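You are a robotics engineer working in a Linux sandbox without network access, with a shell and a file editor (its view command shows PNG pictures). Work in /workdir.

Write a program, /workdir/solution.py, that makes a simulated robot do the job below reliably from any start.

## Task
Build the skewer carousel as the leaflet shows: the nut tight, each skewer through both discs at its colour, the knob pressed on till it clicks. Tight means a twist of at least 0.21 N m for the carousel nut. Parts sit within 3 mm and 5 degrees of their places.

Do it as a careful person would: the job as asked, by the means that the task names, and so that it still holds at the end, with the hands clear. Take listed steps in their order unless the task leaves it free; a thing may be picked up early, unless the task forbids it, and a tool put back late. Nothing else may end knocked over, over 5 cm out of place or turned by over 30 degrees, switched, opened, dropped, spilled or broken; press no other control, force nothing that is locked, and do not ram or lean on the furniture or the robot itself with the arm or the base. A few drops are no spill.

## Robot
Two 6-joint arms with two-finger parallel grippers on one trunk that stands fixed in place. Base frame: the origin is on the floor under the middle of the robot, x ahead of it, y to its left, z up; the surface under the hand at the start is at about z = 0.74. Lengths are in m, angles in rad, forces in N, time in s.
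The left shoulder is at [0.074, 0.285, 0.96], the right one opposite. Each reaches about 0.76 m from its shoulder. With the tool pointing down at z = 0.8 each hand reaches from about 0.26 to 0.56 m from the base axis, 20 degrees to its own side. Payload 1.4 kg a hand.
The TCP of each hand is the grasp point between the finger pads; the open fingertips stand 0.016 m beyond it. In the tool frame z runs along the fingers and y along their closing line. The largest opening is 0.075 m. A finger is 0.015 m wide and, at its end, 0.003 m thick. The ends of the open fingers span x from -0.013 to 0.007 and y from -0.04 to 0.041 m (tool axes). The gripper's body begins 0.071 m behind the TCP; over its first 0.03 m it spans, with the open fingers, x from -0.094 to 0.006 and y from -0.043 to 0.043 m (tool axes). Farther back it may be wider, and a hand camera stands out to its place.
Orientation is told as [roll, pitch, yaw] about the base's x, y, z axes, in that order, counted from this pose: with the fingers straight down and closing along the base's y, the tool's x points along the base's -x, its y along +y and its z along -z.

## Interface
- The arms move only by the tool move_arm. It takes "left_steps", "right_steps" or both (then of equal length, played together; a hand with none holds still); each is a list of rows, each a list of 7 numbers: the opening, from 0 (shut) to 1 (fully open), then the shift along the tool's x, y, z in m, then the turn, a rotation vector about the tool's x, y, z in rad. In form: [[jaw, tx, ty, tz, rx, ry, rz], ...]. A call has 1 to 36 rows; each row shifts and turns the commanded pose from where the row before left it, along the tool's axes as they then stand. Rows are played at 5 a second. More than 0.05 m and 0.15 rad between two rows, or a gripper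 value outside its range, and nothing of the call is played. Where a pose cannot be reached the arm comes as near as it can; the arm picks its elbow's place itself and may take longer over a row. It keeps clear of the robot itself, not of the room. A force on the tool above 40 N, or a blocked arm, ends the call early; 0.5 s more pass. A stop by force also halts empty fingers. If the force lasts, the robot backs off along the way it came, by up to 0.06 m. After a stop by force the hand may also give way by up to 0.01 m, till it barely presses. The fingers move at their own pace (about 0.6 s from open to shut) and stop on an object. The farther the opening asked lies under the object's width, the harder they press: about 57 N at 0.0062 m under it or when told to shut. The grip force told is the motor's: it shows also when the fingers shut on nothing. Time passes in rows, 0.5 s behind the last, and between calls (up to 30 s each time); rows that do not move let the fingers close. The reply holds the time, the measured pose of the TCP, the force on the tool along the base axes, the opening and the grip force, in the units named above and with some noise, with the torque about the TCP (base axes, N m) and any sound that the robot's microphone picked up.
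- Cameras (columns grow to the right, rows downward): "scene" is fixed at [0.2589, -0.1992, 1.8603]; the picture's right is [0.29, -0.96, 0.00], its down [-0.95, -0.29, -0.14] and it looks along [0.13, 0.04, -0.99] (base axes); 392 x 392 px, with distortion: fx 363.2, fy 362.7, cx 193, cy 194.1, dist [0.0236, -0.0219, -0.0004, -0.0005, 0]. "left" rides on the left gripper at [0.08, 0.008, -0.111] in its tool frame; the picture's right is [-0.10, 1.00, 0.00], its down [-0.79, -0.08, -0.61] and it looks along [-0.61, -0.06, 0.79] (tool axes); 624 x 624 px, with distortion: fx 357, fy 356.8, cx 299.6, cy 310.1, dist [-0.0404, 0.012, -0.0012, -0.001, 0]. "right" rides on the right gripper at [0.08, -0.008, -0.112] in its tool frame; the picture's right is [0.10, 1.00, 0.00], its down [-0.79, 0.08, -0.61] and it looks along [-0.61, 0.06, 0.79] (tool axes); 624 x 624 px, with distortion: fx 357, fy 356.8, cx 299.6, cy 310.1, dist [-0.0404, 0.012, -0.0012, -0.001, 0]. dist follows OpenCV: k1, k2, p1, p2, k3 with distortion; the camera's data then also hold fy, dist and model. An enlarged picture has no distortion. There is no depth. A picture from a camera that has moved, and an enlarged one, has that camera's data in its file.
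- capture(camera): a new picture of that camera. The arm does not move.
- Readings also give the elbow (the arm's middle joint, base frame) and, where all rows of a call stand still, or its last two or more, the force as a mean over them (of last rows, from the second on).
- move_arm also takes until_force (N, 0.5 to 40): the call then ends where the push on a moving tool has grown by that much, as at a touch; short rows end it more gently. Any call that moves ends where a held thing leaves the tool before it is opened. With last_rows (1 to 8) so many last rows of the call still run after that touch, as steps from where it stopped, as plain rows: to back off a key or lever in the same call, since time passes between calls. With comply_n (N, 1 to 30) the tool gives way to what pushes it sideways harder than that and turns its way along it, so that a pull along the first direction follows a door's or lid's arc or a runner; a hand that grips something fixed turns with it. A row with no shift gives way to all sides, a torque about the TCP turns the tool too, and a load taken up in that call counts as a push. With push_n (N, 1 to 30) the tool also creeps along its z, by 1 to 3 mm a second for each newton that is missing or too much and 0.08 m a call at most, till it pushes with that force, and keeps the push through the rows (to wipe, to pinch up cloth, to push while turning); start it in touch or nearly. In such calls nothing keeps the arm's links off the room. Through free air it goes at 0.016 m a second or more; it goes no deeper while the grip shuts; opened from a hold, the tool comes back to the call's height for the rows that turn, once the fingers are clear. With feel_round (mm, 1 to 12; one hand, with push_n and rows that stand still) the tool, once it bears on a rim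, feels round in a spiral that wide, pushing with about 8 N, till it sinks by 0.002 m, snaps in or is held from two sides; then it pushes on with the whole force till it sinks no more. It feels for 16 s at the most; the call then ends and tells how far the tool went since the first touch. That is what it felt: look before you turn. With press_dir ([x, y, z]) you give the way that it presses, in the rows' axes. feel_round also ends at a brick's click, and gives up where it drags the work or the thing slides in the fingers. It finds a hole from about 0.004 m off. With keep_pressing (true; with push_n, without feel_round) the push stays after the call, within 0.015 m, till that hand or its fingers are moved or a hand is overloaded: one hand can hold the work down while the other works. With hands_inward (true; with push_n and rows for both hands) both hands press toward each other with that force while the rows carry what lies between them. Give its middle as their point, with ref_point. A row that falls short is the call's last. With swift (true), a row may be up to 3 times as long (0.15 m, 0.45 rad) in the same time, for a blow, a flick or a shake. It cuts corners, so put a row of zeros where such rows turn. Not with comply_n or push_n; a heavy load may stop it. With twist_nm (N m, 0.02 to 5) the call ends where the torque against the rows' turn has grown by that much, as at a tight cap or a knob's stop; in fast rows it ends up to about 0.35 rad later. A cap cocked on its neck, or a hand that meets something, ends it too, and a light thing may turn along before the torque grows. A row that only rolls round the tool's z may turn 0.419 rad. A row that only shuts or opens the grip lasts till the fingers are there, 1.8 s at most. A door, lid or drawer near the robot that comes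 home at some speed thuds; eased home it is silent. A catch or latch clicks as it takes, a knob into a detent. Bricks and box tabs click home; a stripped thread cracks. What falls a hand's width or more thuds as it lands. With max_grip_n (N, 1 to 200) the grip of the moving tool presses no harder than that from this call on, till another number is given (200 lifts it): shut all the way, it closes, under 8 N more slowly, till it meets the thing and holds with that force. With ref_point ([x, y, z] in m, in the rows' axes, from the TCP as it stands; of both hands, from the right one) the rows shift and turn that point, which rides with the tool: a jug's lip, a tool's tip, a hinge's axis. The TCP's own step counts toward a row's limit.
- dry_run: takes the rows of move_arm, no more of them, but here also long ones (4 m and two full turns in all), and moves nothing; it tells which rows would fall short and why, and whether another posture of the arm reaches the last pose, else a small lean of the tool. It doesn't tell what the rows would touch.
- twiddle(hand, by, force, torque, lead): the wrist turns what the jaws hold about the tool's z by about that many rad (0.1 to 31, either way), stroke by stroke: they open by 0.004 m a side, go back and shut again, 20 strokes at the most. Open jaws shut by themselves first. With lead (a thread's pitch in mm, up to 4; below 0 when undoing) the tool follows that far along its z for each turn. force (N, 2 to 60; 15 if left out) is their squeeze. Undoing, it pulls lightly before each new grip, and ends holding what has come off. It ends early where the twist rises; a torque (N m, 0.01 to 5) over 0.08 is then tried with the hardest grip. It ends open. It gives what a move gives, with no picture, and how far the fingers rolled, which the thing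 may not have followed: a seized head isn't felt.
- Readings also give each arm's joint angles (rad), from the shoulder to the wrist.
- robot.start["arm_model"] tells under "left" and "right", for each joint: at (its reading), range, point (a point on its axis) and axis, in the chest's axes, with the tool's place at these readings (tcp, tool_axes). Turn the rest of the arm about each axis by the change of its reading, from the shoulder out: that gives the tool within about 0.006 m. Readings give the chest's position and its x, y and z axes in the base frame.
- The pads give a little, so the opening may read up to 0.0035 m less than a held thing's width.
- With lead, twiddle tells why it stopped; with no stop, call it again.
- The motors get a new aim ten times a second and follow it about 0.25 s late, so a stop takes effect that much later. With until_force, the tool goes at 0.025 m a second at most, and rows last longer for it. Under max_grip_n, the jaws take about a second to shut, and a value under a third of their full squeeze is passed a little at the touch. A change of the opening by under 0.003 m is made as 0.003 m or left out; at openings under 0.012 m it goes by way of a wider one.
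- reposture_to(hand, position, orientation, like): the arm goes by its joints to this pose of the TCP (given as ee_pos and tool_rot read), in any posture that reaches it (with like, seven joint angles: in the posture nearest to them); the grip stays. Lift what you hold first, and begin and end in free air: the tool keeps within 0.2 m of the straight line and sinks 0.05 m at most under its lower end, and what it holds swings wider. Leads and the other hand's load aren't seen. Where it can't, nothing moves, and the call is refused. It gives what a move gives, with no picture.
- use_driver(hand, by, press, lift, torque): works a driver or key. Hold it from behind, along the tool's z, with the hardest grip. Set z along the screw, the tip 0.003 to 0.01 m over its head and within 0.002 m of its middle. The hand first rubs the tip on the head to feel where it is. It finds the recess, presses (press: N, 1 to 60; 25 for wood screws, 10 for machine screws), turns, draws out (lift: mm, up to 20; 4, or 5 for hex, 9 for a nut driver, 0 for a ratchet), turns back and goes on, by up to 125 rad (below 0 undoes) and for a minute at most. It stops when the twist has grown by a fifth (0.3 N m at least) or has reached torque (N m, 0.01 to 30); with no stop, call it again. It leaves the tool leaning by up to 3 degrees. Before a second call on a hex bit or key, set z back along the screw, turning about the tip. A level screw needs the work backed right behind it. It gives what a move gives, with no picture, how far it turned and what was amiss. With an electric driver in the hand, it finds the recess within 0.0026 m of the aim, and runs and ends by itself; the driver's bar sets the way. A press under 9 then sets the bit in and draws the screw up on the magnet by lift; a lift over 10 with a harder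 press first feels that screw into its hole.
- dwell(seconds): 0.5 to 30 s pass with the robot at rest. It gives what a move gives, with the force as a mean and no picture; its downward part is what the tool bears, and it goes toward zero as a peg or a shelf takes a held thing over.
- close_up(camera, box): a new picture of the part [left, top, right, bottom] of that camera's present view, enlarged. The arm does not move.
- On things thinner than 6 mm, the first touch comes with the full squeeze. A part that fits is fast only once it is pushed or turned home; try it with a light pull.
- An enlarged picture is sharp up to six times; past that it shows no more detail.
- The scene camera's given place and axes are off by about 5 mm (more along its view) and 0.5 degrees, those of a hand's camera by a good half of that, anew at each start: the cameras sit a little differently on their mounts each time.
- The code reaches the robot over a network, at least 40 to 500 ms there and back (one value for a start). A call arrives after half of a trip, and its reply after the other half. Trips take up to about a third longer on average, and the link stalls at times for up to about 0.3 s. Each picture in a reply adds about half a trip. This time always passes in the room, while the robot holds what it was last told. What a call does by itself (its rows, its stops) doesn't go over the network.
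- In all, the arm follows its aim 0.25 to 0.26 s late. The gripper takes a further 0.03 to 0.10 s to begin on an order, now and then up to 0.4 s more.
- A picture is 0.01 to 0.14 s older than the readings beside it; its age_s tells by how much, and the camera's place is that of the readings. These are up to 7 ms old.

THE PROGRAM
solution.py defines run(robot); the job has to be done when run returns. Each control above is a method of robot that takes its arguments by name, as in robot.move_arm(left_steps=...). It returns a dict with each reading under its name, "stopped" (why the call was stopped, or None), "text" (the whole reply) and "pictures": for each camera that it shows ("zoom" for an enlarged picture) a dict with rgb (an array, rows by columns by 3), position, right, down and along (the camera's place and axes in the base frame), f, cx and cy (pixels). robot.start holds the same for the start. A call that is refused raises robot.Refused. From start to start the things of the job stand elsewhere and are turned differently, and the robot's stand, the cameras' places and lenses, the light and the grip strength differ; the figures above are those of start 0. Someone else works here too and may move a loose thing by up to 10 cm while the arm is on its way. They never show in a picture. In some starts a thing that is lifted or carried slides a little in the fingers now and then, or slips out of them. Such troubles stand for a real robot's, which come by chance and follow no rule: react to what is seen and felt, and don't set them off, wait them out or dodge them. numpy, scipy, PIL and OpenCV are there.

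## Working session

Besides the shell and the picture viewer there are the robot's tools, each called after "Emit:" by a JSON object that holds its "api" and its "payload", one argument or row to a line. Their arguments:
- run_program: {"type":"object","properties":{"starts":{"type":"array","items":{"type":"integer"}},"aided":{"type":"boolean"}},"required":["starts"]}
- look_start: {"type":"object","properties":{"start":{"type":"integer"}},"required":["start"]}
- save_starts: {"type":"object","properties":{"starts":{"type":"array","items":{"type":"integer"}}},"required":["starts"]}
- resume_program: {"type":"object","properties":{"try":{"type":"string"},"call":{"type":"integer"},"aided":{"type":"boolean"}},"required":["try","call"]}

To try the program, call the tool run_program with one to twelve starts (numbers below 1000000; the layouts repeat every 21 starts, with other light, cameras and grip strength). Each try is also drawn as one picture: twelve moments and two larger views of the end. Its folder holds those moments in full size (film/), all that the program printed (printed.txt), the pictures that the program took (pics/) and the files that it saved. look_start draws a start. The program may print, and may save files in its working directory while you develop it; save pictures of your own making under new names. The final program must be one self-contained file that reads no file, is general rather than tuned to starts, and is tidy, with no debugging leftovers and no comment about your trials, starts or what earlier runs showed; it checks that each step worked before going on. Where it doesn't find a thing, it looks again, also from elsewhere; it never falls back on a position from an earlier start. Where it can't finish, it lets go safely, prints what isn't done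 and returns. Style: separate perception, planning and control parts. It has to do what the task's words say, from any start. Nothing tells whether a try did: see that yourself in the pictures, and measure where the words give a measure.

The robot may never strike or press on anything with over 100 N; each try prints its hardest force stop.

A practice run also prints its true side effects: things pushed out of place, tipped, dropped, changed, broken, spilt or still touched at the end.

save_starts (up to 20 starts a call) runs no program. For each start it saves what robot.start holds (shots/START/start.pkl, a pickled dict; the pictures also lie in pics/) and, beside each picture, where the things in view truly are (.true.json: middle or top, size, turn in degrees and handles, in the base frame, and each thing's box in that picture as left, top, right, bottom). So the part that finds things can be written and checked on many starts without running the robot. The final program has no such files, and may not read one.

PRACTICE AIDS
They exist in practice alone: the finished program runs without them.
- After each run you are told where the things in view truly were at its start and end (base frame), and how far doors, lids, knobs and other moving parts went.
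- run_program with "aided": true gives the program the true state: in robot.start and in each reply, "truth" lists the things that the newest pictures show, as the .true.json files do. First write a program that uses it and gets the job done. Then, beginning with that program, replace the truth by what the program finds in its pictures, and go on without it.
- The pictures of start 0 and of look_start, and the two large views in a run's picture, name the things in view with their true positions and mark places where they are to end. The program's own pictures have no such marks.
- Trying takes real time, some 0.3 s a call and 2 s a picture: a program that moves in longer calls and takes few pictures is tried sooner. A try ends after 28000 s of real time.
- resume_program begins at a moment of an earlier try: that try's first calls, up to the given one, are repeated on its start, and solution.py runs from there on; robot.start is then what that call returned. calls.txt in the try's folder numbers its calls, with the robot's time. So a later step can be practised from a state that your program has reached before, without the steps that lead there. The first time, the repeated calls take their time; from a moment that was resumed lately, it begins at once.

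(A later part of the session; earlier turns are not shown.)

```bash
cd /workdir; cat src/k_handling.py
```

```text
# ======================================================================================
# Control: taking parts, passing them on and putting them in
# ======================================================================================

class Handling:
    """Moves parts with both hands, looking and feeling at each step.

    origin: where the held part came from. lost: a thing that was not seen where the map has it.
    """

    def __init__(self, world, eyes, hands):
        self.world, self.eyes, self.hands = world, eyes, hands
        self.origin = self.lost = None

    @property
    def holder(self):
        return next((hand for hand in self.hands if hand.load is not None), None)

    @property
    def clicked(self):
        """Whether a click was heard since the last part was brought over its place."""
        return any(sound in hand.heard for hand in self.hands for sound in ('snap', 'click'))

    def sight(self, hand, thing, slack=6 * MM, detail=()):
        """The thing's pose as this hand sees it now."""
        if not self.eyes.look(hand, thing, slack, detail):
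            self.lost = thing
            raise Trouble(f'the {thing.part.name} is not where it was')
        return self.world.as_seen(thing)

    def grip(self, hand, thing, grasp, in_air=False):
        """Closes a hand on a thing, and returns how the thing then sits in it."""
        def short_of(T, distance):
            return T @ grasp @ shift(z=-distance) if in_air else backed(T @ grasp, [distance])[0]

        hand.opening = jaw_room(thing.part)
        hand.travel(short_of(thing.T, HOVER), alone=not in_air)
        hand.glide(short_of(self.sight(hand, thing, 15 * MM), 25 * MM))
        seen = self.sight(hand, thing)
        hand.settle(short_of(seen, 20 * MM), within=MM)
        blocked = hand.sink(seen @ grasp, 11) > 3 * MM
        if not blocked:
            hand.settle(seen @ grasp, within=MM, tries=2)
            hold = inverse(hand.pose) @ seen
            hand.set_jaws(0)
            trace(hand, 'shut', seen @ grasp)  # DEBUG
        self.world.remove(thing)
        if blocked or not hand.grips(thing.part):
            raise Trouble(f'the fingers missed the {thing.part.name}')
        middle = apply(hold, apply(grasp, PAD)[2] * UP)
        return pose(turn_onto(hold[:3, 2], hold[:3, 2] * [1, 0, 1]), middle * [1, 0, 1]) @ pose(p=-middle) @ hold

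    def lift(self, hand, least=0.0):
        """Raises the held part straight up until it is clear of what it stands in, on or close beside."""
        heights = np.arange(0, 0.21, 0.005)
        points = apply(hand.pose @ hand.hold, np.vstack([hand.load.points, (0, 0, 0)]))
        near = self.world.distance(points + heights[:, None, None] * UP).min(1) < 12 * MM
        near &= hand.linkage.margin(hand.linkage.joints(raised(hand.pose, heights + 5 * MM))) > 0
        hand.glide(shift(z=max(least, heights[near].max(initial=0) + 5 * MM)) @ hand.pose, step=0.008)

    def pick_up(self, things, destination):
        """Takes one of the things, if possible with a hand and grasp that can also put it in."""
        for goal, strict in ((destination, True), (destination, False), (None, True), (None, False)):
            options = []
            for thing, hand in itertools.product(things, self.hands):
                if not options or min(option[1] for option in options) > 1.5:
                    planner = hand.planner if strict else hand.planner.lenient()
                    options.append((*planner.pick(thing, goal), hand, thing))
            grasp, cost, hand, thing = min(options, key=lambda option: option[1])
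            if grasp is not None:
                break
        else:
            self.world.remove(things[0])
            raise Trouble(f'no hand can take the {destination.part.name}')
        print('pick', thing.part.name, hand.side, 'direct' if goal else 'HANDOVER', '' if strict else 'LENIENT', 'cost %.1f lean %.0f' % (cost, math.atan2(-grasp[2, 0], -grasp[2, 2]) / DEG), 'at', thing.T[:3, 3] / MM, 'tilt %.0f' % (tilt_of(thing.T) / DEG))  # DEBUG
        try:
            hand.hold = self.grip(hand, thing, grasp)
        except Trouble:
            hand.planner.misses += [thing.T @ grasp] * (self.lost is None)
            raise
        hand.load, self.origin = thing.part, hand.pose @ hand.hold
        self.lift(hand, 0.03)
        self.eyes.look_at_load(hand)
        return hand

    def aim(self, hand, destination):
        """Chooses how to turn the held part for its place; tells whether the hand can put it there."""
        for planner in (hand.planner, hand.planner.lenient()):
            costs = planner.placings(destination, inverse(hand.hold)[None])[0]
            if np.isfinite(costs.min()):
                hand.hold = hand.hold @ inverse(hand.load.turns[costs.argmin()])
                return True
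        return False

    def hand_over(self, giver, destination):
        """Passes the held part to the other hand, in a grasp that suits its place."""
        taker, part = giver.partner, giver.load
        offer, grasp = taker.planner.meeting(giver.planner, part, giver.hold, destination)
        if offer is None and part.stem is not None:
            offer, grasp = taker.planner.meeting(giver.planner, part, giver.hold, None)
        if offer is None:
            self.put_down(giver)
            raise Trouble(f'the {part.name} needs another grasp')
        giver.travel(offer)
        self.eyes.look_at_load(giver)
        thing = Thing(part, giver.pose @ giver.hold)
        self.world.things.append(thing)
        giver.load = None
        try:
            hold = self.grip(taker, thing, grasp, in_air=True)
        finally:
            giver.load = part
            if thing in self.world.things:
                self.world.remove(thing)
        giver.let_go(jaw_room(part))
        taker.load, taker.hold = part, hold
        giver.glide(giver.pose @ shift(z=-HOVER))
        giver.rest()
        self.eyes.look_at_load(taker)
        return taker

    def make_ready(self, hand, destination):
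        """Passes the held part from hand to hand until one of them can put it in, and returns that one."""
        for _ in range(3):
            if self.aim(hand, destination):
                return hand
            hand = self.hand_over(hand, destination)
        raise Trouble(f'the {hand.load.name} sits badly in the fingers')

    def put_down(self, hand):
        """Sets the held part back where it came from, or on a free spot."""
        part = hand.load
        self.eyes.look_at_load(hand)
        tool = hand.planner.lenient().setting_down(part, hand.hold, self.origin)
        if tool is None:
            raise Trouble(f'there is no place for the {part.name}')
        hand.travel(shift(z=HOVER) @ tool)
        for offset in 2 * MM * Gate.OFFSETS[1:]:
            hand.settle(shift(*offset, HOVER - 10 * MM) @ tool, hand.hold[:3, 3])
            if hand.sink(shift(*offset) @ tool, 6) < 15 * MM:
                break
        else:
            raise Trouble(f'the {part.name} does not come down')
        self.world.things.append(Thing(part, hand.pose @ hand.hold))
        hand.let_go(jaw_room(part))
        hand.glide(backed(hand.pose, [HOVER])[0])

    def line_up(self, hand, destination):
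        """Looks how the place and the held part stand to each other."""
        destination.seen = self.sight(hand, destination.foot, 12 * MM, destination.detail) @ destination.place
        if not self.eyes.look_at_load(hand):
            raise Trouble(f'the {hand.load.name} is not seen in the fingers')
        if np.isinf(hand.planner.lenient().placings(destination, inverse(hand.hold)[None])[0, 0]):
            raise Trouble(f'the {hand.load.name} has slid in the fingers')

    def poise(self, hand, destination, height):
        """Brings the held part just above a height."""
        above = destination.tool(hand.hold, height + 5 * MM)
        if hand.pose[2, 3] > above[2, 3] + 4 * MM and hand.sink(above, 10, 5 * MM) > 6 * MM:
            raise Trouble(f'something is in the way of the {hand.load.name}')
        hand.settle(above, hand.hold[:3, 3])
        trace(hand, 'gate', above)  # DEBUG

    def gets_past(self, hand, destination, height, force):
        """Tells whether a push takes the held part well below a height."""
        depth = min(14 * MM, height - hand.load.seat)
        short = hand.sink(destination.tool(hand.hold, height - depth), force, 2 * MM)
        if short >= depth / 2: print('BLOCKED at %.1f' % (destination.height(hand.pose @ hand.hold) / MM))  # DEBUG
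        return short < depth / 2

    def pass_gate(self, hand, destination, gate):
        """Lowers the held part through a narrow point; where it is stopped, tries beside."""
        for k, offset in enumerate(gate.OFFSETS):
            if gate is destination.gates[0] and (k or not hand.load.square):
                self.poise(hand, destination, gate.height)
                self.line_up(hand, destination)
            hold, hand.hold = hand.hold, hand.hold @ gate.correction(hand.hold, offset)
            self.poise(hand, destination, gate.height)
            if self.gets_past(hand, destination, gate.height, 6):
                return
            hand.glide(destination.tool(hand.hold, gate.height + 5 * MM))
            hand.hold = hold
            self.world.loosen(destination.foot, None, 2 * MM, DEG)
        raise Trouble(f'the {hand.load.name} does not go in')

    def centre(self, hand, destination):
        """Finds the stud's middle by touching it with the four walls of the held part's hole."""
        height = BAR_TOP + 13 * MM
        for axis in np.eye(3)[:2]:
            hand.settle(destination.tool(hand.hold, height), hand.hold[:3, 3], 1.2 * MM)
            shorts = []
            for way in (axis, -axis):
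                aside = destination.seen[:3, :3] @ way * 8 * MM
                shorts.append(hand.sink(pose(p=aside) @ destination.tool(hand.hold, height), 3, 2 * MM))
                hand.relax()
            destination.seen = destination.seen @ pose(p=axis * (shorts[1] - shorts[0]) / 2)
            print('centre %.1f width %.1f' % ((shorts[1] - shorts[0]) / 2 / MM, 16 - sum(shorts) / MM))  # DEBUG

    def wriggle(self, hand, destination):
        """Turns the held part to and fro under a light push until it sinks, and keeps it turned so."""
        height = destination.height(hand.pose @ hand.hold)
        poses = [destination.tool(hand.hold, height - 4 * MM, k * 1.5 * DEG) for k in range(-4, 5)]
        commands = hand.commands(hand.linkage.joints(np.array(poses)))
        k, way = 4, 1 if hand.reading('ft_torque')[2] > 0 else -1
        for _ in range(18):
            if not 0 <= k + way < len(commands) or way * hand.reading('ft_torque')[2] < -0.25:
                way = -way
            k += way
            stopped = hand.send([commands[k]])
            if stopped:
                raise Trouble(stopped)
            trace(hand, 'wriggle %d' % k, poses[4])  # DEBUG
            if destination.height(hand.pose @ hand.hold) < height - 2.5 * MM:
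                break
        destination.seen = destination.seen @ pose(rot_z(difference(destination.seen, hand.pose @ hand.hold)[5]))

    def pass_bar_top(self, hand, destination):
        """Lowers the held part from the stud onto the square bar; where it is stopped, tries it turned.
        A wide part hides the stud and would be cocked by a push off its middle, so it is centred first."""
        wide = hand.load.flat
        for k, turn_by in enumerate(np.array([0, 0, 9, -18, 27, -36]) * DEG):
            destination.seen = destination.seen @ pose(rot_z(turn_by))
            if wide and k in (1, 2, 4):
                self.centre(hand, destination)
            seen = destination.seen
            self.poise(hand, destination, BAR_TOP)
            if self.gets_past(hand, destination, BAR_TOP, 8):
                return
            if k or not wide:
                self.wriggle(hand, destination)
                if self.gets_past(hand, destination, BAR_TOP, 8):
                    return
            self.eyes.look_at_load(hand)
            hand.glide(destination.tool(hand.hold, BAR_TOP + 8 * MM))
            destination.seen = seen
        raise Trouble(f'the {hand.load.name} does not go on the bar')

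    def lower(self, hand, destination):
        """Takes a part that is past the narrow points as far down as the hand can."""
        part, height = hand.load, hand.planner.release_height(destination, hand.hold)
        force, step = (10, 5 * MM) if part.square else (8, 3 * MM)
        for k in range(6):
            if k and part.square:
                if k % 2 == 0:
                    self.eyes.look_at_load(hand)
                self.wriggle(hand, destination)
            short = hand.sink(destination.tool(hand.hold, height), force, step)
            print('release at %.1f planned %.1f seat %.1f' % (destination.height(hand.pose @ hand.hold) / MM, height / MM, part.seat / MM))  # DEBUG
            if height + short < max(height, destination.home) + 5 * MM:
                return
        raise Trouble(f'the {part.name} sticks on its way down')

    def put_in(self, hand, destination):
        """Brings the held part over its place and down, and leaves it there."""
        hand.travel(destination.foot.T @ destination.place @ shift(z=destination.hover) @ inverse(hand.hold))
        hand.heard = hand.partner.heard = ''
        self.line_up(hand, destination)
        try:
            for gate in destination.gates:
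                self.pass_gate(hand, destination, gate)
            if hand.load.square:
                self.pass_bar_top(hand, destination)
            self.lower(hand, destination)
        finally:
            self.world.loosen(destination.foot, None, 2 * MM, 1.5 * DEG)
        self.leave(hand, jaw_room(hand.load))

    def press(self, foot, height):
        """Pushes down on the shaft's top with the shut fingertips, harder and harder, until it clicks."""
        tool, _, hand = min(((*hand.planner.pressing(foot.T @ shift(z=height)), hand) for hand in self.hands),
                            key=lambda option: option[1])
        if tool is None:
            raise Trouble('no hand can press there')
        print('press', hand.side, 'lean %.0f' % (math.atan2(-tool[2, 0], -tool[2, 2]) / DEG))  # DEBUG
        hand.opening = 0.0
        hand.travel(foot.T @ shift(z=height + 30 * MM) @ tool)
        touch = self.sight(hand, foot, 8 * MM) @ shift(z=height) @ tool
        hand.settle(shift(z=5 * MM) @ touch, FINGERTIPS)
        hand.sink(touch, 6, 2 * MM)
        before = hand.reading('ft_force')[2]
        for _ in range(20):
            depth = touch[2, 3] - hand.pose[2, 3]
            if self.clicked or depth > 10 * MM or hand.reading('ft_force')[2] - before > 30:
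                break
            if hand.slide(shift(z=-depth - 2.5 * MM) @ touch, step=1.3 * MM):
                break
            trace(hand, 'press', touch)  # DEBUG
        hand.relax()
        hand.glide(shift(z=30 * MM) @ touch)
        hand.set_jaws(0.03)
        self.world.loosen(foot, None, 2 * MM, DEG)

    def leave(self, hand, opening):
        """Opens the fingers and draws them back."""
        hand.let_go(opening)
        hand.glide(hand.pose @ RETREAT)

    def haul(self, foot, goal):
        """Slides the foot over the table by its shaft."""
        opening = 0.05 if foot.riders else 0.04
        grasp, _, hand = min(((*hand.planner.hauling(foot, goal, opening), hand) for hand in self.hands),
                             key=lambda option: option[1])
        if grasp is None:
            return
        print('haul', hand.side, foot.T[:2, 3] / MM, goal[:2, 3] / MM)  # DEBUG
        hand.opening = opening
        hand.travel(foot.T @ grasp @ RETREAT)
        seen = self.sight(hand, foot, 12 * MM)
        hand.settle(seen @ grasp @ shift(z=-0.035), within=2 * MM)
        hand.glide(seen @ grasp)
        hand.settle(seen @ grasp, within=1.5 * MM, tries=2)
        hand.set_jaws(0)
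        start = hand.pose
        try:
            if hand.reading('finger_gap') < 6 * MM:
                raise Trouble('the fingers missed the shaft')
            for way in np.linspace(0, (goal - seen)[:2, 3], 2 + int(gap(goal, seen) / 0.012))[1:]:
                hand.glide(shift(*way) @ start, step=0.006)
                trace(hand, 'haul', shift(*way) @ start)  # DEBUG
                if norm(hand.reading('ft_force')) > 28 or gap(hand.pose, shift(*way) @ start) > 0.035:
                    break
            hand.relax()
            hand.relax()
        finally:
            moved = hand.pose @ inverse(start)
            spot = apply(moved @ seen, grasp[2, 3] * UP)
            self.world.loosen(foot, upright([*spot[:2], TABLE], yaw_of(moved @ seen)), 5 * MM, 1.5 * DEG)
        self.leave(hand, opening)
        self.sight(hand, foot, 12 * MM, FOOT.detail)

    def come_free(self):
        """Takes both hands off whatever they touch; a part that is still held stays in the fingers."""
        for hand in sorted(self.hands, key=lambda hand: hand.load is not None):
            hand.relax()
            if hand.load is not None and hand.grips(hand.load):
                self.lift(hand)
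                continue
            if hand.load is not None:
                self.world.traces[hand.load] = hand.pose[:3, 3]
            if hand.load is not None or hand.opening == 0:
                hand.let_go(min(hand.reading('finger_gap') + 14 * MM, FULL_OPENING))
            if gap(hand.pose, hand.planner.rest()) > 0.03:
                ways = np.array([hand.pose @ RETREAT, backed(hand.pose, [0.04])[0], hand.pose])
                q = hand.linkage.joints(ways)
                ways, q = ways[hand.linkage.margin(q) > -0.02], q[hand.linkage.margin(q) > -0.02]
                room = hand.planner.beside(hand.partner.solids()).room(q, hand.opening)
                hand.slide(ways[np.minimum(room, 0.01).argmax()])

    def recover(self):
        """Comes free after a trouble. A lost thing leaves the map only once the load is carried clear of it."""
        try:
            self.come_free()
            if self.lost is not None and self.holder is not None:
                self.holder.rest()
        finally:
            if self.lost in self.world.things:
                self.world.remove(self.lost)
            self.lost = None


class Screwing:
    """Runs the nut down its thread, stroke by stroke, and tightens it."""

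    SEATED, TIGHT = 0.15, 0.3
    MOST_TURNS = 9

    def __init__(self, hand, axis, grasp, span, height):
        self.hand, self.axis, self.grasp, self.span, self.height = hand, axis, grasp, span, height
        self.idle = []

    def tool(self, angle, drop=0.0):
        return self.axis @ upright((self.height - drop) * UP, -angle) @ self.grasp

    def angle(self):
        """How far the hand has turned from the beginning of its stroke."""
        return self.span / 2 + wrap(yaw_of(self.tool(0) @ inverse(self.hand.pose)) - self.span / 2)

    def twist(self):
        """The torque about the shaft, less what the readings show while the nut runs free."""
        hand = self.hand
        lever = hand.pose[:3, 3] - self.axis[:3, 3]
        torque = hand.reading('ft_torque')[2] + np.cross(lever, hand.reading('ft_force'))[2]
        return torque - (np.median(self.idle) if self.idle else 0.0)

    def turn(self, by, pace, **options):
        """Turns the held nut on; tells whether the twist ended that."""
        start = self.angle()
        angles = np.linspace(start, min(start + by, self.span), 2 + int(by / pace))[1:]
        poses = np.array([self.tool(a, (a - start) * PITCH / math.tau) for a in angles])
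        stopped = self.hand.follow(self.hand.linkage.joints(poses), **options)
        if stopped and 'torque' not in stopped:
            raise Trouble(stopped)
        self.height = max(NUT.seat, self.height - (self.angle() - start) * PITCH / math.tau)
        trace(self.hand, 'turn %.0f h %.1f twist %.2f' % (self.angle() / DEG, self.height / MM, self.twist()), self.tool(self.angle()))  # DEBUG
        return bool(stopped)

    def take_hold(self):
        hand = self.hand
        hand.settle(self.tool(0, 0.5 * MM), within=1.2 * MM, tries=2)
        hand.set_jaws(0)
        if not hand.grips(NUT):
            raise Trouble('the fingers missed the nut')

    def swing_back(self):
        hand = self.hand
        hand.let_go(jaw_room(NUT))
        angles = np.linspace(self.angle(), 0, 2 + int(abs(self.angle()) / 0.13))[1:]
        stopped = hand.follow(hand.linkage.joints(np.array([self.tool(a) for a in angles])))
        if stopped:
            raise Trouble(stopped)

    def run(self):
        """Returns the twist that the nut got; the hand still holds it then."""
        seated = False
        for _ in range(int(self.MOST_TURNS * math.tau / self.span)):
            self.take_hold()
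            if not seated:
                pace = 0.13 if self.height > NUT.seat + 1.5 * MM else 0.07
                seated = self.turn(self.span, pace, twist_nm=self.SEATED)
                if not seated:
                    self.idle.append(self.twist() + (np.median(self.idle) if self.idle else 0.0))
            elif self.turn(min(self.span, 45 * DEG), 0.02, twist_nm=self.TIGHT):
                for _ in range(4):
                    if self.twist() < self.TIGHT:
                        self.turn(3 * DEG, 0.03)
                if self.twist() > self.TIGHT - 0.04:
                    return self.twist()
            else:
                seated = self.twist() > self.SEATED
            self.swing_back()
        raise Trouble('the nut does not get tight')
```

```bash
cd /workdir; cat src/l_job.py; cat dev/build.py dev/dbg.py
```

```text
# ======================================================================================
# The job
# ======================================================================================

class Job:
    """The leaflet's steps; each is checked, and tried again where it went wrong."""

    ATTEMPTS = 7

    def __init__(self, robot):
        self.robot, self.world = robot, Map(robot.start)
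        self.hands = left, right = [Hand(robot, side, self.world) for side in ('left', 'right')]
        left.partner, right.partner = right, left
        self.foot = Thing(FOOT, level=TABLE)
        self.eyes = Eyes(robot, self.world)
        self.scout = Scout(self.world, self.eyes, self.hands, self.foot)
        self.handling = Handling(self.world, self.eyes, self.hands)
        self.destination, self.lower_yaw, self.done = None, 0.0, 0

    def steps(self):
        return ([('find the parts', self.survey)]
                + [(f'put the {part.name} on', self.install, part) for part in STACK + [NUT]]
                + [('tighten the nut', self.tighten), ('find the holes', self.find_holes)]
                + [(f'put {part.name} {k + 1} in', self.install, part) for part in SKEWERS for k in range(4)]
                + [('put the knob on', self.install, KNOB), ('press the knob till it clicks', self.press_knob)])

    def survey(self):
        self.world.floor = BOARD + STUD_TOP
        for hand in self.hands:
            hand.rest()
            self.eyes.check_fingers(hand)
        self.scout.find([FOOT] + KIT)
        self.scout.need(FOOT)

    def fetch_foot(self):
        """Makes sure that the foot is in the map, and within easy reach of both arms."""
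        self.scout.need(FOOT)
        if self.handling.holder is None:
            goal = handy_spot(self.world, self.foot, np.array([hand.linkage.base for hand in self.hands]))
            if goal is not None:
                self.handling.haul(self.foot, goal)

    def place_for(self, part):
        """The shaft; or, for a skewer, the farthest free hole of its colour."""
        if part not in SKEWERS:
            return np.eye(4)
        places = [skewer_place(hole, self.lower_yaw) for hole in range(SKEWERS.index(part), 8, 2)]
        free = [P for P in places if all(norm((P - T)[:2, 3]) > 0.02 for _, T in self.foot.riders)]
        return max(free, key=lambda P: (self.foot.T @ P)[0, 3])

    def choices(self, destination):
        """The things to choose from for a place; only the one that is stuck there, if one is."""
        things, place = self.scout.need(destination.part), self.foot.T @ destination.place
        return [thing for thing in things if norm((thing.T - place)[:2, 3]) < 0.015] or things

    def inspect(self, part, place, rise, hand=None):
        """Where a part sits on the foot, as seen by this hand or else from two other sides; None if not there."""
        for bearing in ([None] if hand else []) + [-30 * DEG, 30 * DEG]:
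            if bearing is not None:
                middle = apply(self.foot.T @ place, UP * (rise + part.shape.height) / 2)
                hand = self.scout.face(middle, bearing, distance=0.24)
            self.handling.sight(hand, self.foot, 8 * MM)
            T = self.eyes.look_at_rider(hand, self.foot, part, place, min(rise, 8 * MM) if bearing is None else rise)
            if T is not None:
                return T
        return None

    def confirm(self, destination, hand=None):
        """Looks whether the part has gone to its place, and enters in the map where it is."""
        part, home, riders = destination.part, destination.home, self.foot.riders
        self.foot.set_riders(riders + [(part, destination.place @ shift(z=home))])
        try:
            T = self.inspect(part, destination.place @ shift(z=home), destination.entry - home, hand)
        finally:
            self.foot.set_riders(riders)
        destination.seen = None
        if T is None:
            raise Trouble(f'the {part.name} is not at its place')
        height = difference(destination.place, T)[2]
        if height > home + (4 if part.square else 8) * MM:
            self.world.things.append(Thing(part, self.foot.T @ T))
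            raise Trouble(f'the {part.name} sits too high')
        self.foot.set_riders(riders + [(part, destination.place @ shift(z=height if part is NUT else home))])

    def install(self, part):
        handling, hand = self.handling, None
        self.fetch_foot()
        destination = self.destination = self.destination or Destination(part, self.foot, self.place_for(part))
        if handling.holder is not None or destination.seen is None:
            hand = handling.holder or handling.pick_up(self.choices(destination), destination)
            hand = handling.make_ready(hand, destination)
            handling.put_in(hand, destination)
        self.confirm(destination, hand)
        self.destination = None

    def measure_nut(self, hand=None):
        """Finds how high the nut sits."""
        T = self.inspect(NUT, shift(z=NUT.seat), THREAD_TOP + 8 * MM - NUT.seat, hand)
        if T is None:
            raise Trouble('the nut is not seen on the shaft')
        self.foot.set_riders(self.foot.riders[:-1] + [(NUT, shift(z=T[2, 3]))])
        return T[2, 3]

    def tighten(self):
        self.fetch_foot()
        seat = self.foot.T @ shift(z=NUT.seat)
        grasp, span, cost, hand = min(((*hand.planner.sweep(seat), hand) for hand in self.hands), key=lambda o: o[2])
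        if np.isinf(cost):
            raise Trouble('no hand can turn the nut')
        print('sweep', hand.side, 'span %.0f lean %.0f cost %.1f' % (span / DEG, math.atan2(-grasp[2, 0], -grasp[2, 2]) / DEG, cost))  # DEBUG
        hand.opening = jaw_room(NUT)
        hand.travel(seat @ pose(rot_z(-span / 2)) @ grasp @ RETREAT)
        seen = self.handling.sight(hand, self.foot, 8 * MM, FOOT.detail)
        T = self.eyes.look_at_rider(hand, self.foot, NUT, shift(z=NUT.seat), THREAD_TOP + 8 * MM - NUT.seat)
        screwing = Screwing(hand, seen, grasp, span, (self.foot.riders[-1][1] if T is None else T)[2, 3])
        hand.settle(screwing.tool(span / 2) @ shift(z=-0.025), within=1.5 * MM)
        hand.glide(screwing.tool(span / 2))
        try:
            screwing.swing_back()
            twist = screwing.run()
        finally:
            self.foot.set_riders(self.foot.riders[:-1] + [(NUT, shift(z=screwing.height))])
            self.world.loosen(self.foot, None, 2 * MM, 3 * DEG)
        self.handling.leave(hand, jaw_room(NUT))
        if self.measure_nut(hand) > NUT.seat + 2.5 * MM:
            raise Trouble('the nut binds above its seat')
        print(f'The nut is tight: {twist:.2f} N m.')

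    def find_holes(self):
        """Measures how the lower disc is turned against the upper one."""
        self.scout.need(FOOT)
        T = self.inspect(SILVER_DISC, shift(z=SILVER_DISC.seat), 0.0)
        self.lower_yaw = 0.0 if T is None else yaw_of(T)

    def press_knob(self):
        if not self.handling.clicked:
            self.fetch_foot()
            self.handling.press(self.foot, KNOB.seat + KNOB.shape.height)
        if not self.handling.clicked:
            raise Trouble('the knob does not click')

    def attempt(self, name, step, *arguments):
        """Tells whether the step could be done."""
        for k in range(self.ATTEMPTS):
            try:
                if k:
                    self.handling.recover()
                if k in (3, 5) and self.handling.holder is not None:
                    self.destination.seen = None
                    self.handling.put_down(self.handling.holder)
                step(*arguments)
                return True
            except (Trouble, self.robot.Refused) as trouble:
                print(f'Trouble at "{name}": {trouble}')
                failed(self)  # DEBUG
        return False

    def withdraw(self):
        """Sets down what is still held and takes both hands away."""
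        if self.handling.holder is not None:
            self.handling.put_down(self.handling.holder)
        for hand in sorted(self.hands, key=lambda hand: -gap(hand.pose, hand.planner.rest())):
            hand.rest()

    def run(self):
        steps = self.steps()
        while self.done < len(steps) and self.attempt(*steps[self.done]):
            self.done += 1
            progress(self, steps[self.done - 1][0])  # DEBUG
        if self.done < len(steps):
            self.attempt('come free', self.handling.come_free)
        self.attempt('withdraw', self.withdraw)
        left = [step[0] for step in steps[self.done:]]
        print('Not done: ' + '; '.join(left) if left else 'The carousel is built.')


def run(robot):
    Job(robot).run()
import sys,glob,os,re
s=''.join(open(f).read() for f in sorted(glob.glob('/workdir/src/[a-z]_*.py')))
if sys.argv[1:]==['final']: s=''.join(l for l in s.splitlines(True) if '# DEBUG' not in l)
else: s+='\n\n'+open('/workdir/dev/dbg.py').read()+'\n'+'\n'.join(sys.argv[1:])+'\n'
compile(s,'s','exec'); open('/workdir/solution.py','w').write(s)
import sys,pickle,os,time,traceback,builtins; sys.path.insert(0,'/workdir/dev')
from viz import *
np.set_printoptions(precision=1,suppress=True,linewidth=200)
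_n=[0]; _seen={}; _t0=time.time(); _log=[None]; STOP_AT=None; MAX_FAILS=12; _fails=[0]
def print(*a):
    if __name__=='__main__' and not os.path.exists('solution.py') or os.getcwd()=='/workdir': return builtins.print(*a)
    if _log[0] is None: _log[0]=open('log.txt','w')
    builtins.print(*a,file=_log[0],flush=True)
def truths(L,name): return [t for t in L if name.split()[-1] in t['name'] and name.split()[0] in t['name']]
def debug(eyes,pictures,shape,fit,label,change=None):
    picture=pictures[0]; _n[0]+=1; W=eyes.camera(picture)@fit.T; mid=apply(W,[0,0,shape.height/2]); s=''
    T=truths(picture.truth,label.split(' ',1)[1])
    if T:
        t=min(T,key=lambda t:norm(mid-t['centre'])); s='err %s yaw %.1f true tilt %d'%((mid-t['centre'])*1000,wrap(yaw_of(W)/DEG-t['yaw'],90),t['tilt'])
    else: s='at %s'%(mid*1000)
    if change is not None: s+=' change %s %s'%(change[:3]*1000,change[3:]/DEG)
    print('  [%d c%d %s] %s %.2f tilt %.1f %s'%(_n[0],getattr(eyes.robot,'n',0),picture.side[0],label,fit.score,tilt_of(W)/DEG,s))
    ims=[]
    for picture in pictures:
        im=bright(picture.rgb); scr=[(b,inverse(eyes.world.calibrations[picture.side].lens)) for b in hand_blocks(picture.opening)]
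        draw(im,Outline(picture,shape,fit.T,scr,pitch=11).pixels); ims.append(im)
    im=ims[0]
    if len(ims)>1: im[:260,-260:]=cv2.resize(ims[1],(260,260),interpolation=cv2.INTER_AREA)
    cv2.putText(im,'%d %s %.2f'%(_n[0],label,fit.score),(5,615),0,.9,(0,255,255),2)
    os.makedirs('dbg',exist_ok=True); cv2.imwrite('dbg/%03d.jpg'%_n[0],im)
    if not label.startswith(('first','found')): pickle.dump((label,shape.__dict__|{'covers':[]},fit.T,[{k:v for k,v in slim(p,eyes).items() if k not in('clear',)}|{'rgb':cv2.imencode('.jpg',p.rgb,[1,96])[1]} for p in pictures]),open('dbg/%03d.pkl'%_n[0],'wb'))
def trace(hand,label,goal):
    p=apply(hand.pose,PAD)-apply(goal,PAD); r=hand.reply
    print('    c%d %s %s off %s rot %.1f F %s Mz %.2f gap %.1f%s'%(hand.robot.n,hand.side[0],label,p*1000,norm(difference(goal,hand.pose)[3:])/DEG,np.array(hand.reading('ft_force')),hand.reading('ft_torque')[2],hand.reading('finger_gap')*1000,' STOP' if r['stopped'] else ''))
def progress(job,name):
    print('DONE',job.done,name,'call',job.robot.n,'t=%.0f real %.0f'%(max(h.reply['clock'] for h in job.hands),time.time()-_t0))
    if job.done==1: pickle.dump(([slim(p,job.eyes) for p in job.scout.glances],list(_seen.values())),open('glances.pkl','wb'))
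    job.scout.glances=[]; job.scout.views=None
    checkpoint(job.robot,job.done,job)
    if job.done==STOP_AT: raise Stop
class Stop(Exception): pass
def failed(job):
    print('   at call',job.robot.n,' < '.join(f.name for f in traceback.extract_tb(sys.exc_info()[2])[::-1])); _fails[0]+=1
    g,v=job.scout.glances,job.scout.views; job.scout.glances=[]; job.scout.views=None
    checkpoint(job.robot,'fail%d'%_fails[0],job); job.scout.glances,job.scout.views=g,v
    if _fails[0]>=MAX_FAILS: raise Stop
def slim(p,eyes):
    d={k:v for k,v in p.__dict__.items() if k not in('_tones','partner','load')}; d['guess']=eyes.camera(p); d['lens']=eyes.world.calibrations[p.side].lens; return d
def keep(kind,name,hint,pictures,eyes):
    if name in('knob','nut'): os.makedirs('keep',exist_ok=True); pickle.dump((name,hint,[slim(p,eyes) for p in pictures]),open('keep/%s_%03d.pkl'%(kind,_n[0]),'wb'))
class Counted:
    def __init__(s,robot,n=0): s._r=robot; s.n=n; s.start=robot.start; s.Refused=robot.Refused
    def __getattr__(s,name):
        f=getattr(s._r,name)
        def call(**kw):
            s.n+=1; r=f(**kw)
            for t in r.get('truth',[]): _seen[t['name'] if 'skewer' not in t['name'] or 'disc' in t['name'] else (t['name'],round(t['centre'][0],2))]=t
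            if r.get('heard'): print('   HEARD',r['heard'],'at call',s.n,'t=%.0f'%r['clock'])
            L=[l for l in r.get('text','').split('\n') if l and not l.startswith(('left_','right_','left joints','right joints','chest','clock','truth','heard','stops so far')) and 'as was asked' not in l and 'torque grew' not in l]
            if L and name not in('close_up','capture'): print('   TEXT call',s.n,' | '.join(L)[:300])
            return r
        return call
def _named(): return {v.name:v for v in globals().values() if isinstance(v,Part)}
def checkpoint(robot,name,state):
    class P(pickle.Pickler):
        def persistent_id(s,o):
            if isinstance(o,Counted): return ('robot',)
            if isinstance(o,Part): return ('part',o.name)
            if isinstance(o,Overview): return ('none',)
            if isinstance(o,Shape):
                for p in _named().values():
                    if p.shape is o: return ('shape',p.name)
                    if p.shown is o: return ('shown',p.name)
            if isinstance(o,type) and globals().get(o.__name__) is o: return ('class',o.__name__)
        def reducer_override(s,o):
            if isinstance(o,Picture): o._tones={}
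            return NotImplemented
    for h in state.hands: h.reply={k:v for k,v in h.reply.items() if k!='pictures'}
    P(open('cp_%s.pkl'%name,'wb')).dump((robot.n,state))
def restore(robot,run,name):
    robot=Counted(robot) if robot else None
    class U(pickle.Unpickler):
        def persistent_load(s,p): return robot if p[0]=='robot' else None if p[0]=='none' else _named()[p[1]] if p[0]=='part' else getattr(_named()[p[1]],p[0]) if p[0] in('shape','shown') else globals()[p[1]]
    n,state=U(open(rundir(run)+'/cp_%s.pkl'%name,'rb')).load()
    if robot: robot.n=n
    state.foot.set_riders(state.foot.riders)
    state.handling.__dict__.setdefault('lost',None)
    for h in state.hands: h.planner.__dict__.setdefault('misses',[]); h.planner.__dict__.setdefault('stand_front',0.173); h.calibration.__dict__.setdefault('gain',1.0)
    return state
RESUME=None
def run(robot):
    job=restore(robot,*RESUME) if RESUME else Job(Counted(robot))
    try: job.run()
    except Stop: print('STOPPED')
    except Exception: print(traceback.format_exc())
    builtins.print('steps done',job.done,'fails',_fails[0],'calls',job.robot.n,'real %.0f cpu %.0f MB %.0f'%(time.time()-_t0,time.process_time(),__import__('resource').getrusage(0).ru_maxrss/1000))
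```

```bash
cd /workdir; grep -n "Trouble\|HEARD\|DONE\|haul \|pick \|BLOCKED\|centre\|TEXT" runs/061_start1034/log.txt | grep -v "^.*c[0-9]* [lr] haul" | head -100; cat runs/061_start1034/printed.txt | tail -5
```

```text
166:DONE 1 find the parts call 126 t=331 real 248
167:haul right [487.6  24.8] [387.6   4.8]
180:pick drip pan left direct  cost 0.0 lean 50 at [ 394.  -211.3  745.4] tilt 1
184:Trouble at "put the drip pan on": the drip pan is not where it was
199:pick drip pan left direct  cost 0.0 lean 50 at [ 393.1 -211.   745.1] tilt 1
217:BLOCKED at 149.7
225:centre 0.3 width 2.8
231:centre -4.0 width 6.4
236:BLOCKED at 152.0
244:BLOCKED at 150.3
251:centre 0.6 width -3.4
257:centre 3.7 width -1.2
261:BLOCKED at 156.6
266:BLOCKED at 152.1
271:BLOCKED at 158.4
292:BLOCKED at 158.3
299:centre -1.0 width -3.9
304:centre 2.8 width -4.6
308:BLOCKED at 158.9
329:BLOCKED at 159.4
334:BLOCKED at 158.3
355:BLOCKED at 158.5
357:Trouble at "put the drip pan on": the drip pan does not go on the bar
369:BLOCKED at 155.5
377:centre 2.1 width 3.1
382:centre 3.1 width -2.9
386:BLOCKED at 155.6
407:BLOCKED at 154.7
414:centre 1.9 width -0.4
420:centre -0.1 width -2.9
425:BLOCKED at 154.0
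446:BLOCKED at 152.6
451:BLOCKED at 152.9
469:   HEARD thud at call 514 t=762
472:DONE 2 put the drip pan on call 517 t=764 real 501
473:pick short spacer left direct  cost 1.9 lean 45 at [313.4 444.  739.9] tilt 1
492:BLOCKED at 154.0
504:DONE 3 put the short spacer on call 558 t=817 real 536
505:pick silver disc left direct  cost 0.2 lean 50 at [556.1 250.7 746.1] tilt 1
529:DONE 4 put the silver disc on call 587 t=859 real 566
530:pick long spacer left direct  cost 0.2 lean 40 at [613.6 368.3 745.6] tilt 1
537:   TEXT call 599 stopped in row 1 (left hand): the held thing left the tool; the commanded pose is now the measured one
539:Trouble at "put the long spacer on": stopped in row 1 (left hand): the held thing left the tool; the commanded pose is now the measured one
551:pick long spacer left direct  cost 0.2 lean 40 at [611.8 369.5 745.2] tilt 1
572:DONE 5 put the long spacer on call 644 t=935 real 619
573:pick black disc left direct  cost 0.4 lean 40 at [391.9 273.1 746.5] tilt 0
594:DONE 6 put the black disc on call 676 t=974 real 649
595:pick brass collar left direct  cost 0.6 lean 40 at [418.  385.6 746.4] tilt 1
615:DONE 7 put the brass collar on call 702 t=1009 real 672
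616:pick nut right direct  cost 0.7 lean 30 at [ 625.4 -133.2  743.6] tilt 2
640:DONE 8 put the nut on call 739 t=1060 real 707
667:DONE 9 tighten the nut call 848 t=1321 real 859
672:DONE 10 find the holes call 853 t=1337 real 864
673:pick red skewer right direct  cost 0.0 lean 30 at [ 354.5 -355.3  744.9] tilt 2
704:DONE 11 put red skewer 1 in call 896 t=1391 real 893
705:pick red skewer right direct  cost 0.0 lean 30 at [ 390.4 -354.3  743.2] tilt 2
732:DONE 12 put red skewer 2 in call 940 t=1441 real 919
733:pick red skewer right direct  cost 0.0 lean 30 at [ 498.8 -351.3  740.8] tilt 2
760:DONE 13 put red skewer 3 in call 977 t=1481 real 957
761:pick red skewer right direct  cost 0.0 lean 30 at [ 462.3 -353.   741.6] tilt 2
788:DONE 14 put red skewer 4 in call 1014 t=1523 real 994
789:pick green skewer right direct  cost 0.0 lean 30 at [ 426.1 -353.2  742.3] tilt 2
817:DONE 15 put green skewer 1 in call 1055 t=1569 real 1036
818:pick green skewer right direct  cost 0.0 lean 30 at [ 606.2 -349.3  739.4] tilt 2
846:DONE 16 put green skewer 2 in call 1094 t=1612 real 1076
847:pick green skewer right direct  cost 0.0 lean 30 at [ 534.5 -350.7  740.3] tilt 2
874:DONE 17 put green skewer 3 in call 1139 t=1661 real 1121
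875:pick green skewer right direct  cost 0.0 lean 30 at [ 569.8 -350.   739.9] tilt 2
902:DONE 18 put green skewer 4 in call 1177 t=1706 real 1159
903:pick knob right direct  cost 0.2 lean 25 at [ 592.7 -254.1  740.3] tilt 1
926:DONE 19 put the knob on call 1208 t=1739 real 1186
937:   HEARD snap at call 1223 t=1767
939:DONE 20 press the knob till it clicks call 1226 t=1770 real 1206
steps done 20 fails 3 calls 1228 real 1208 cpu 124 MB 515
```

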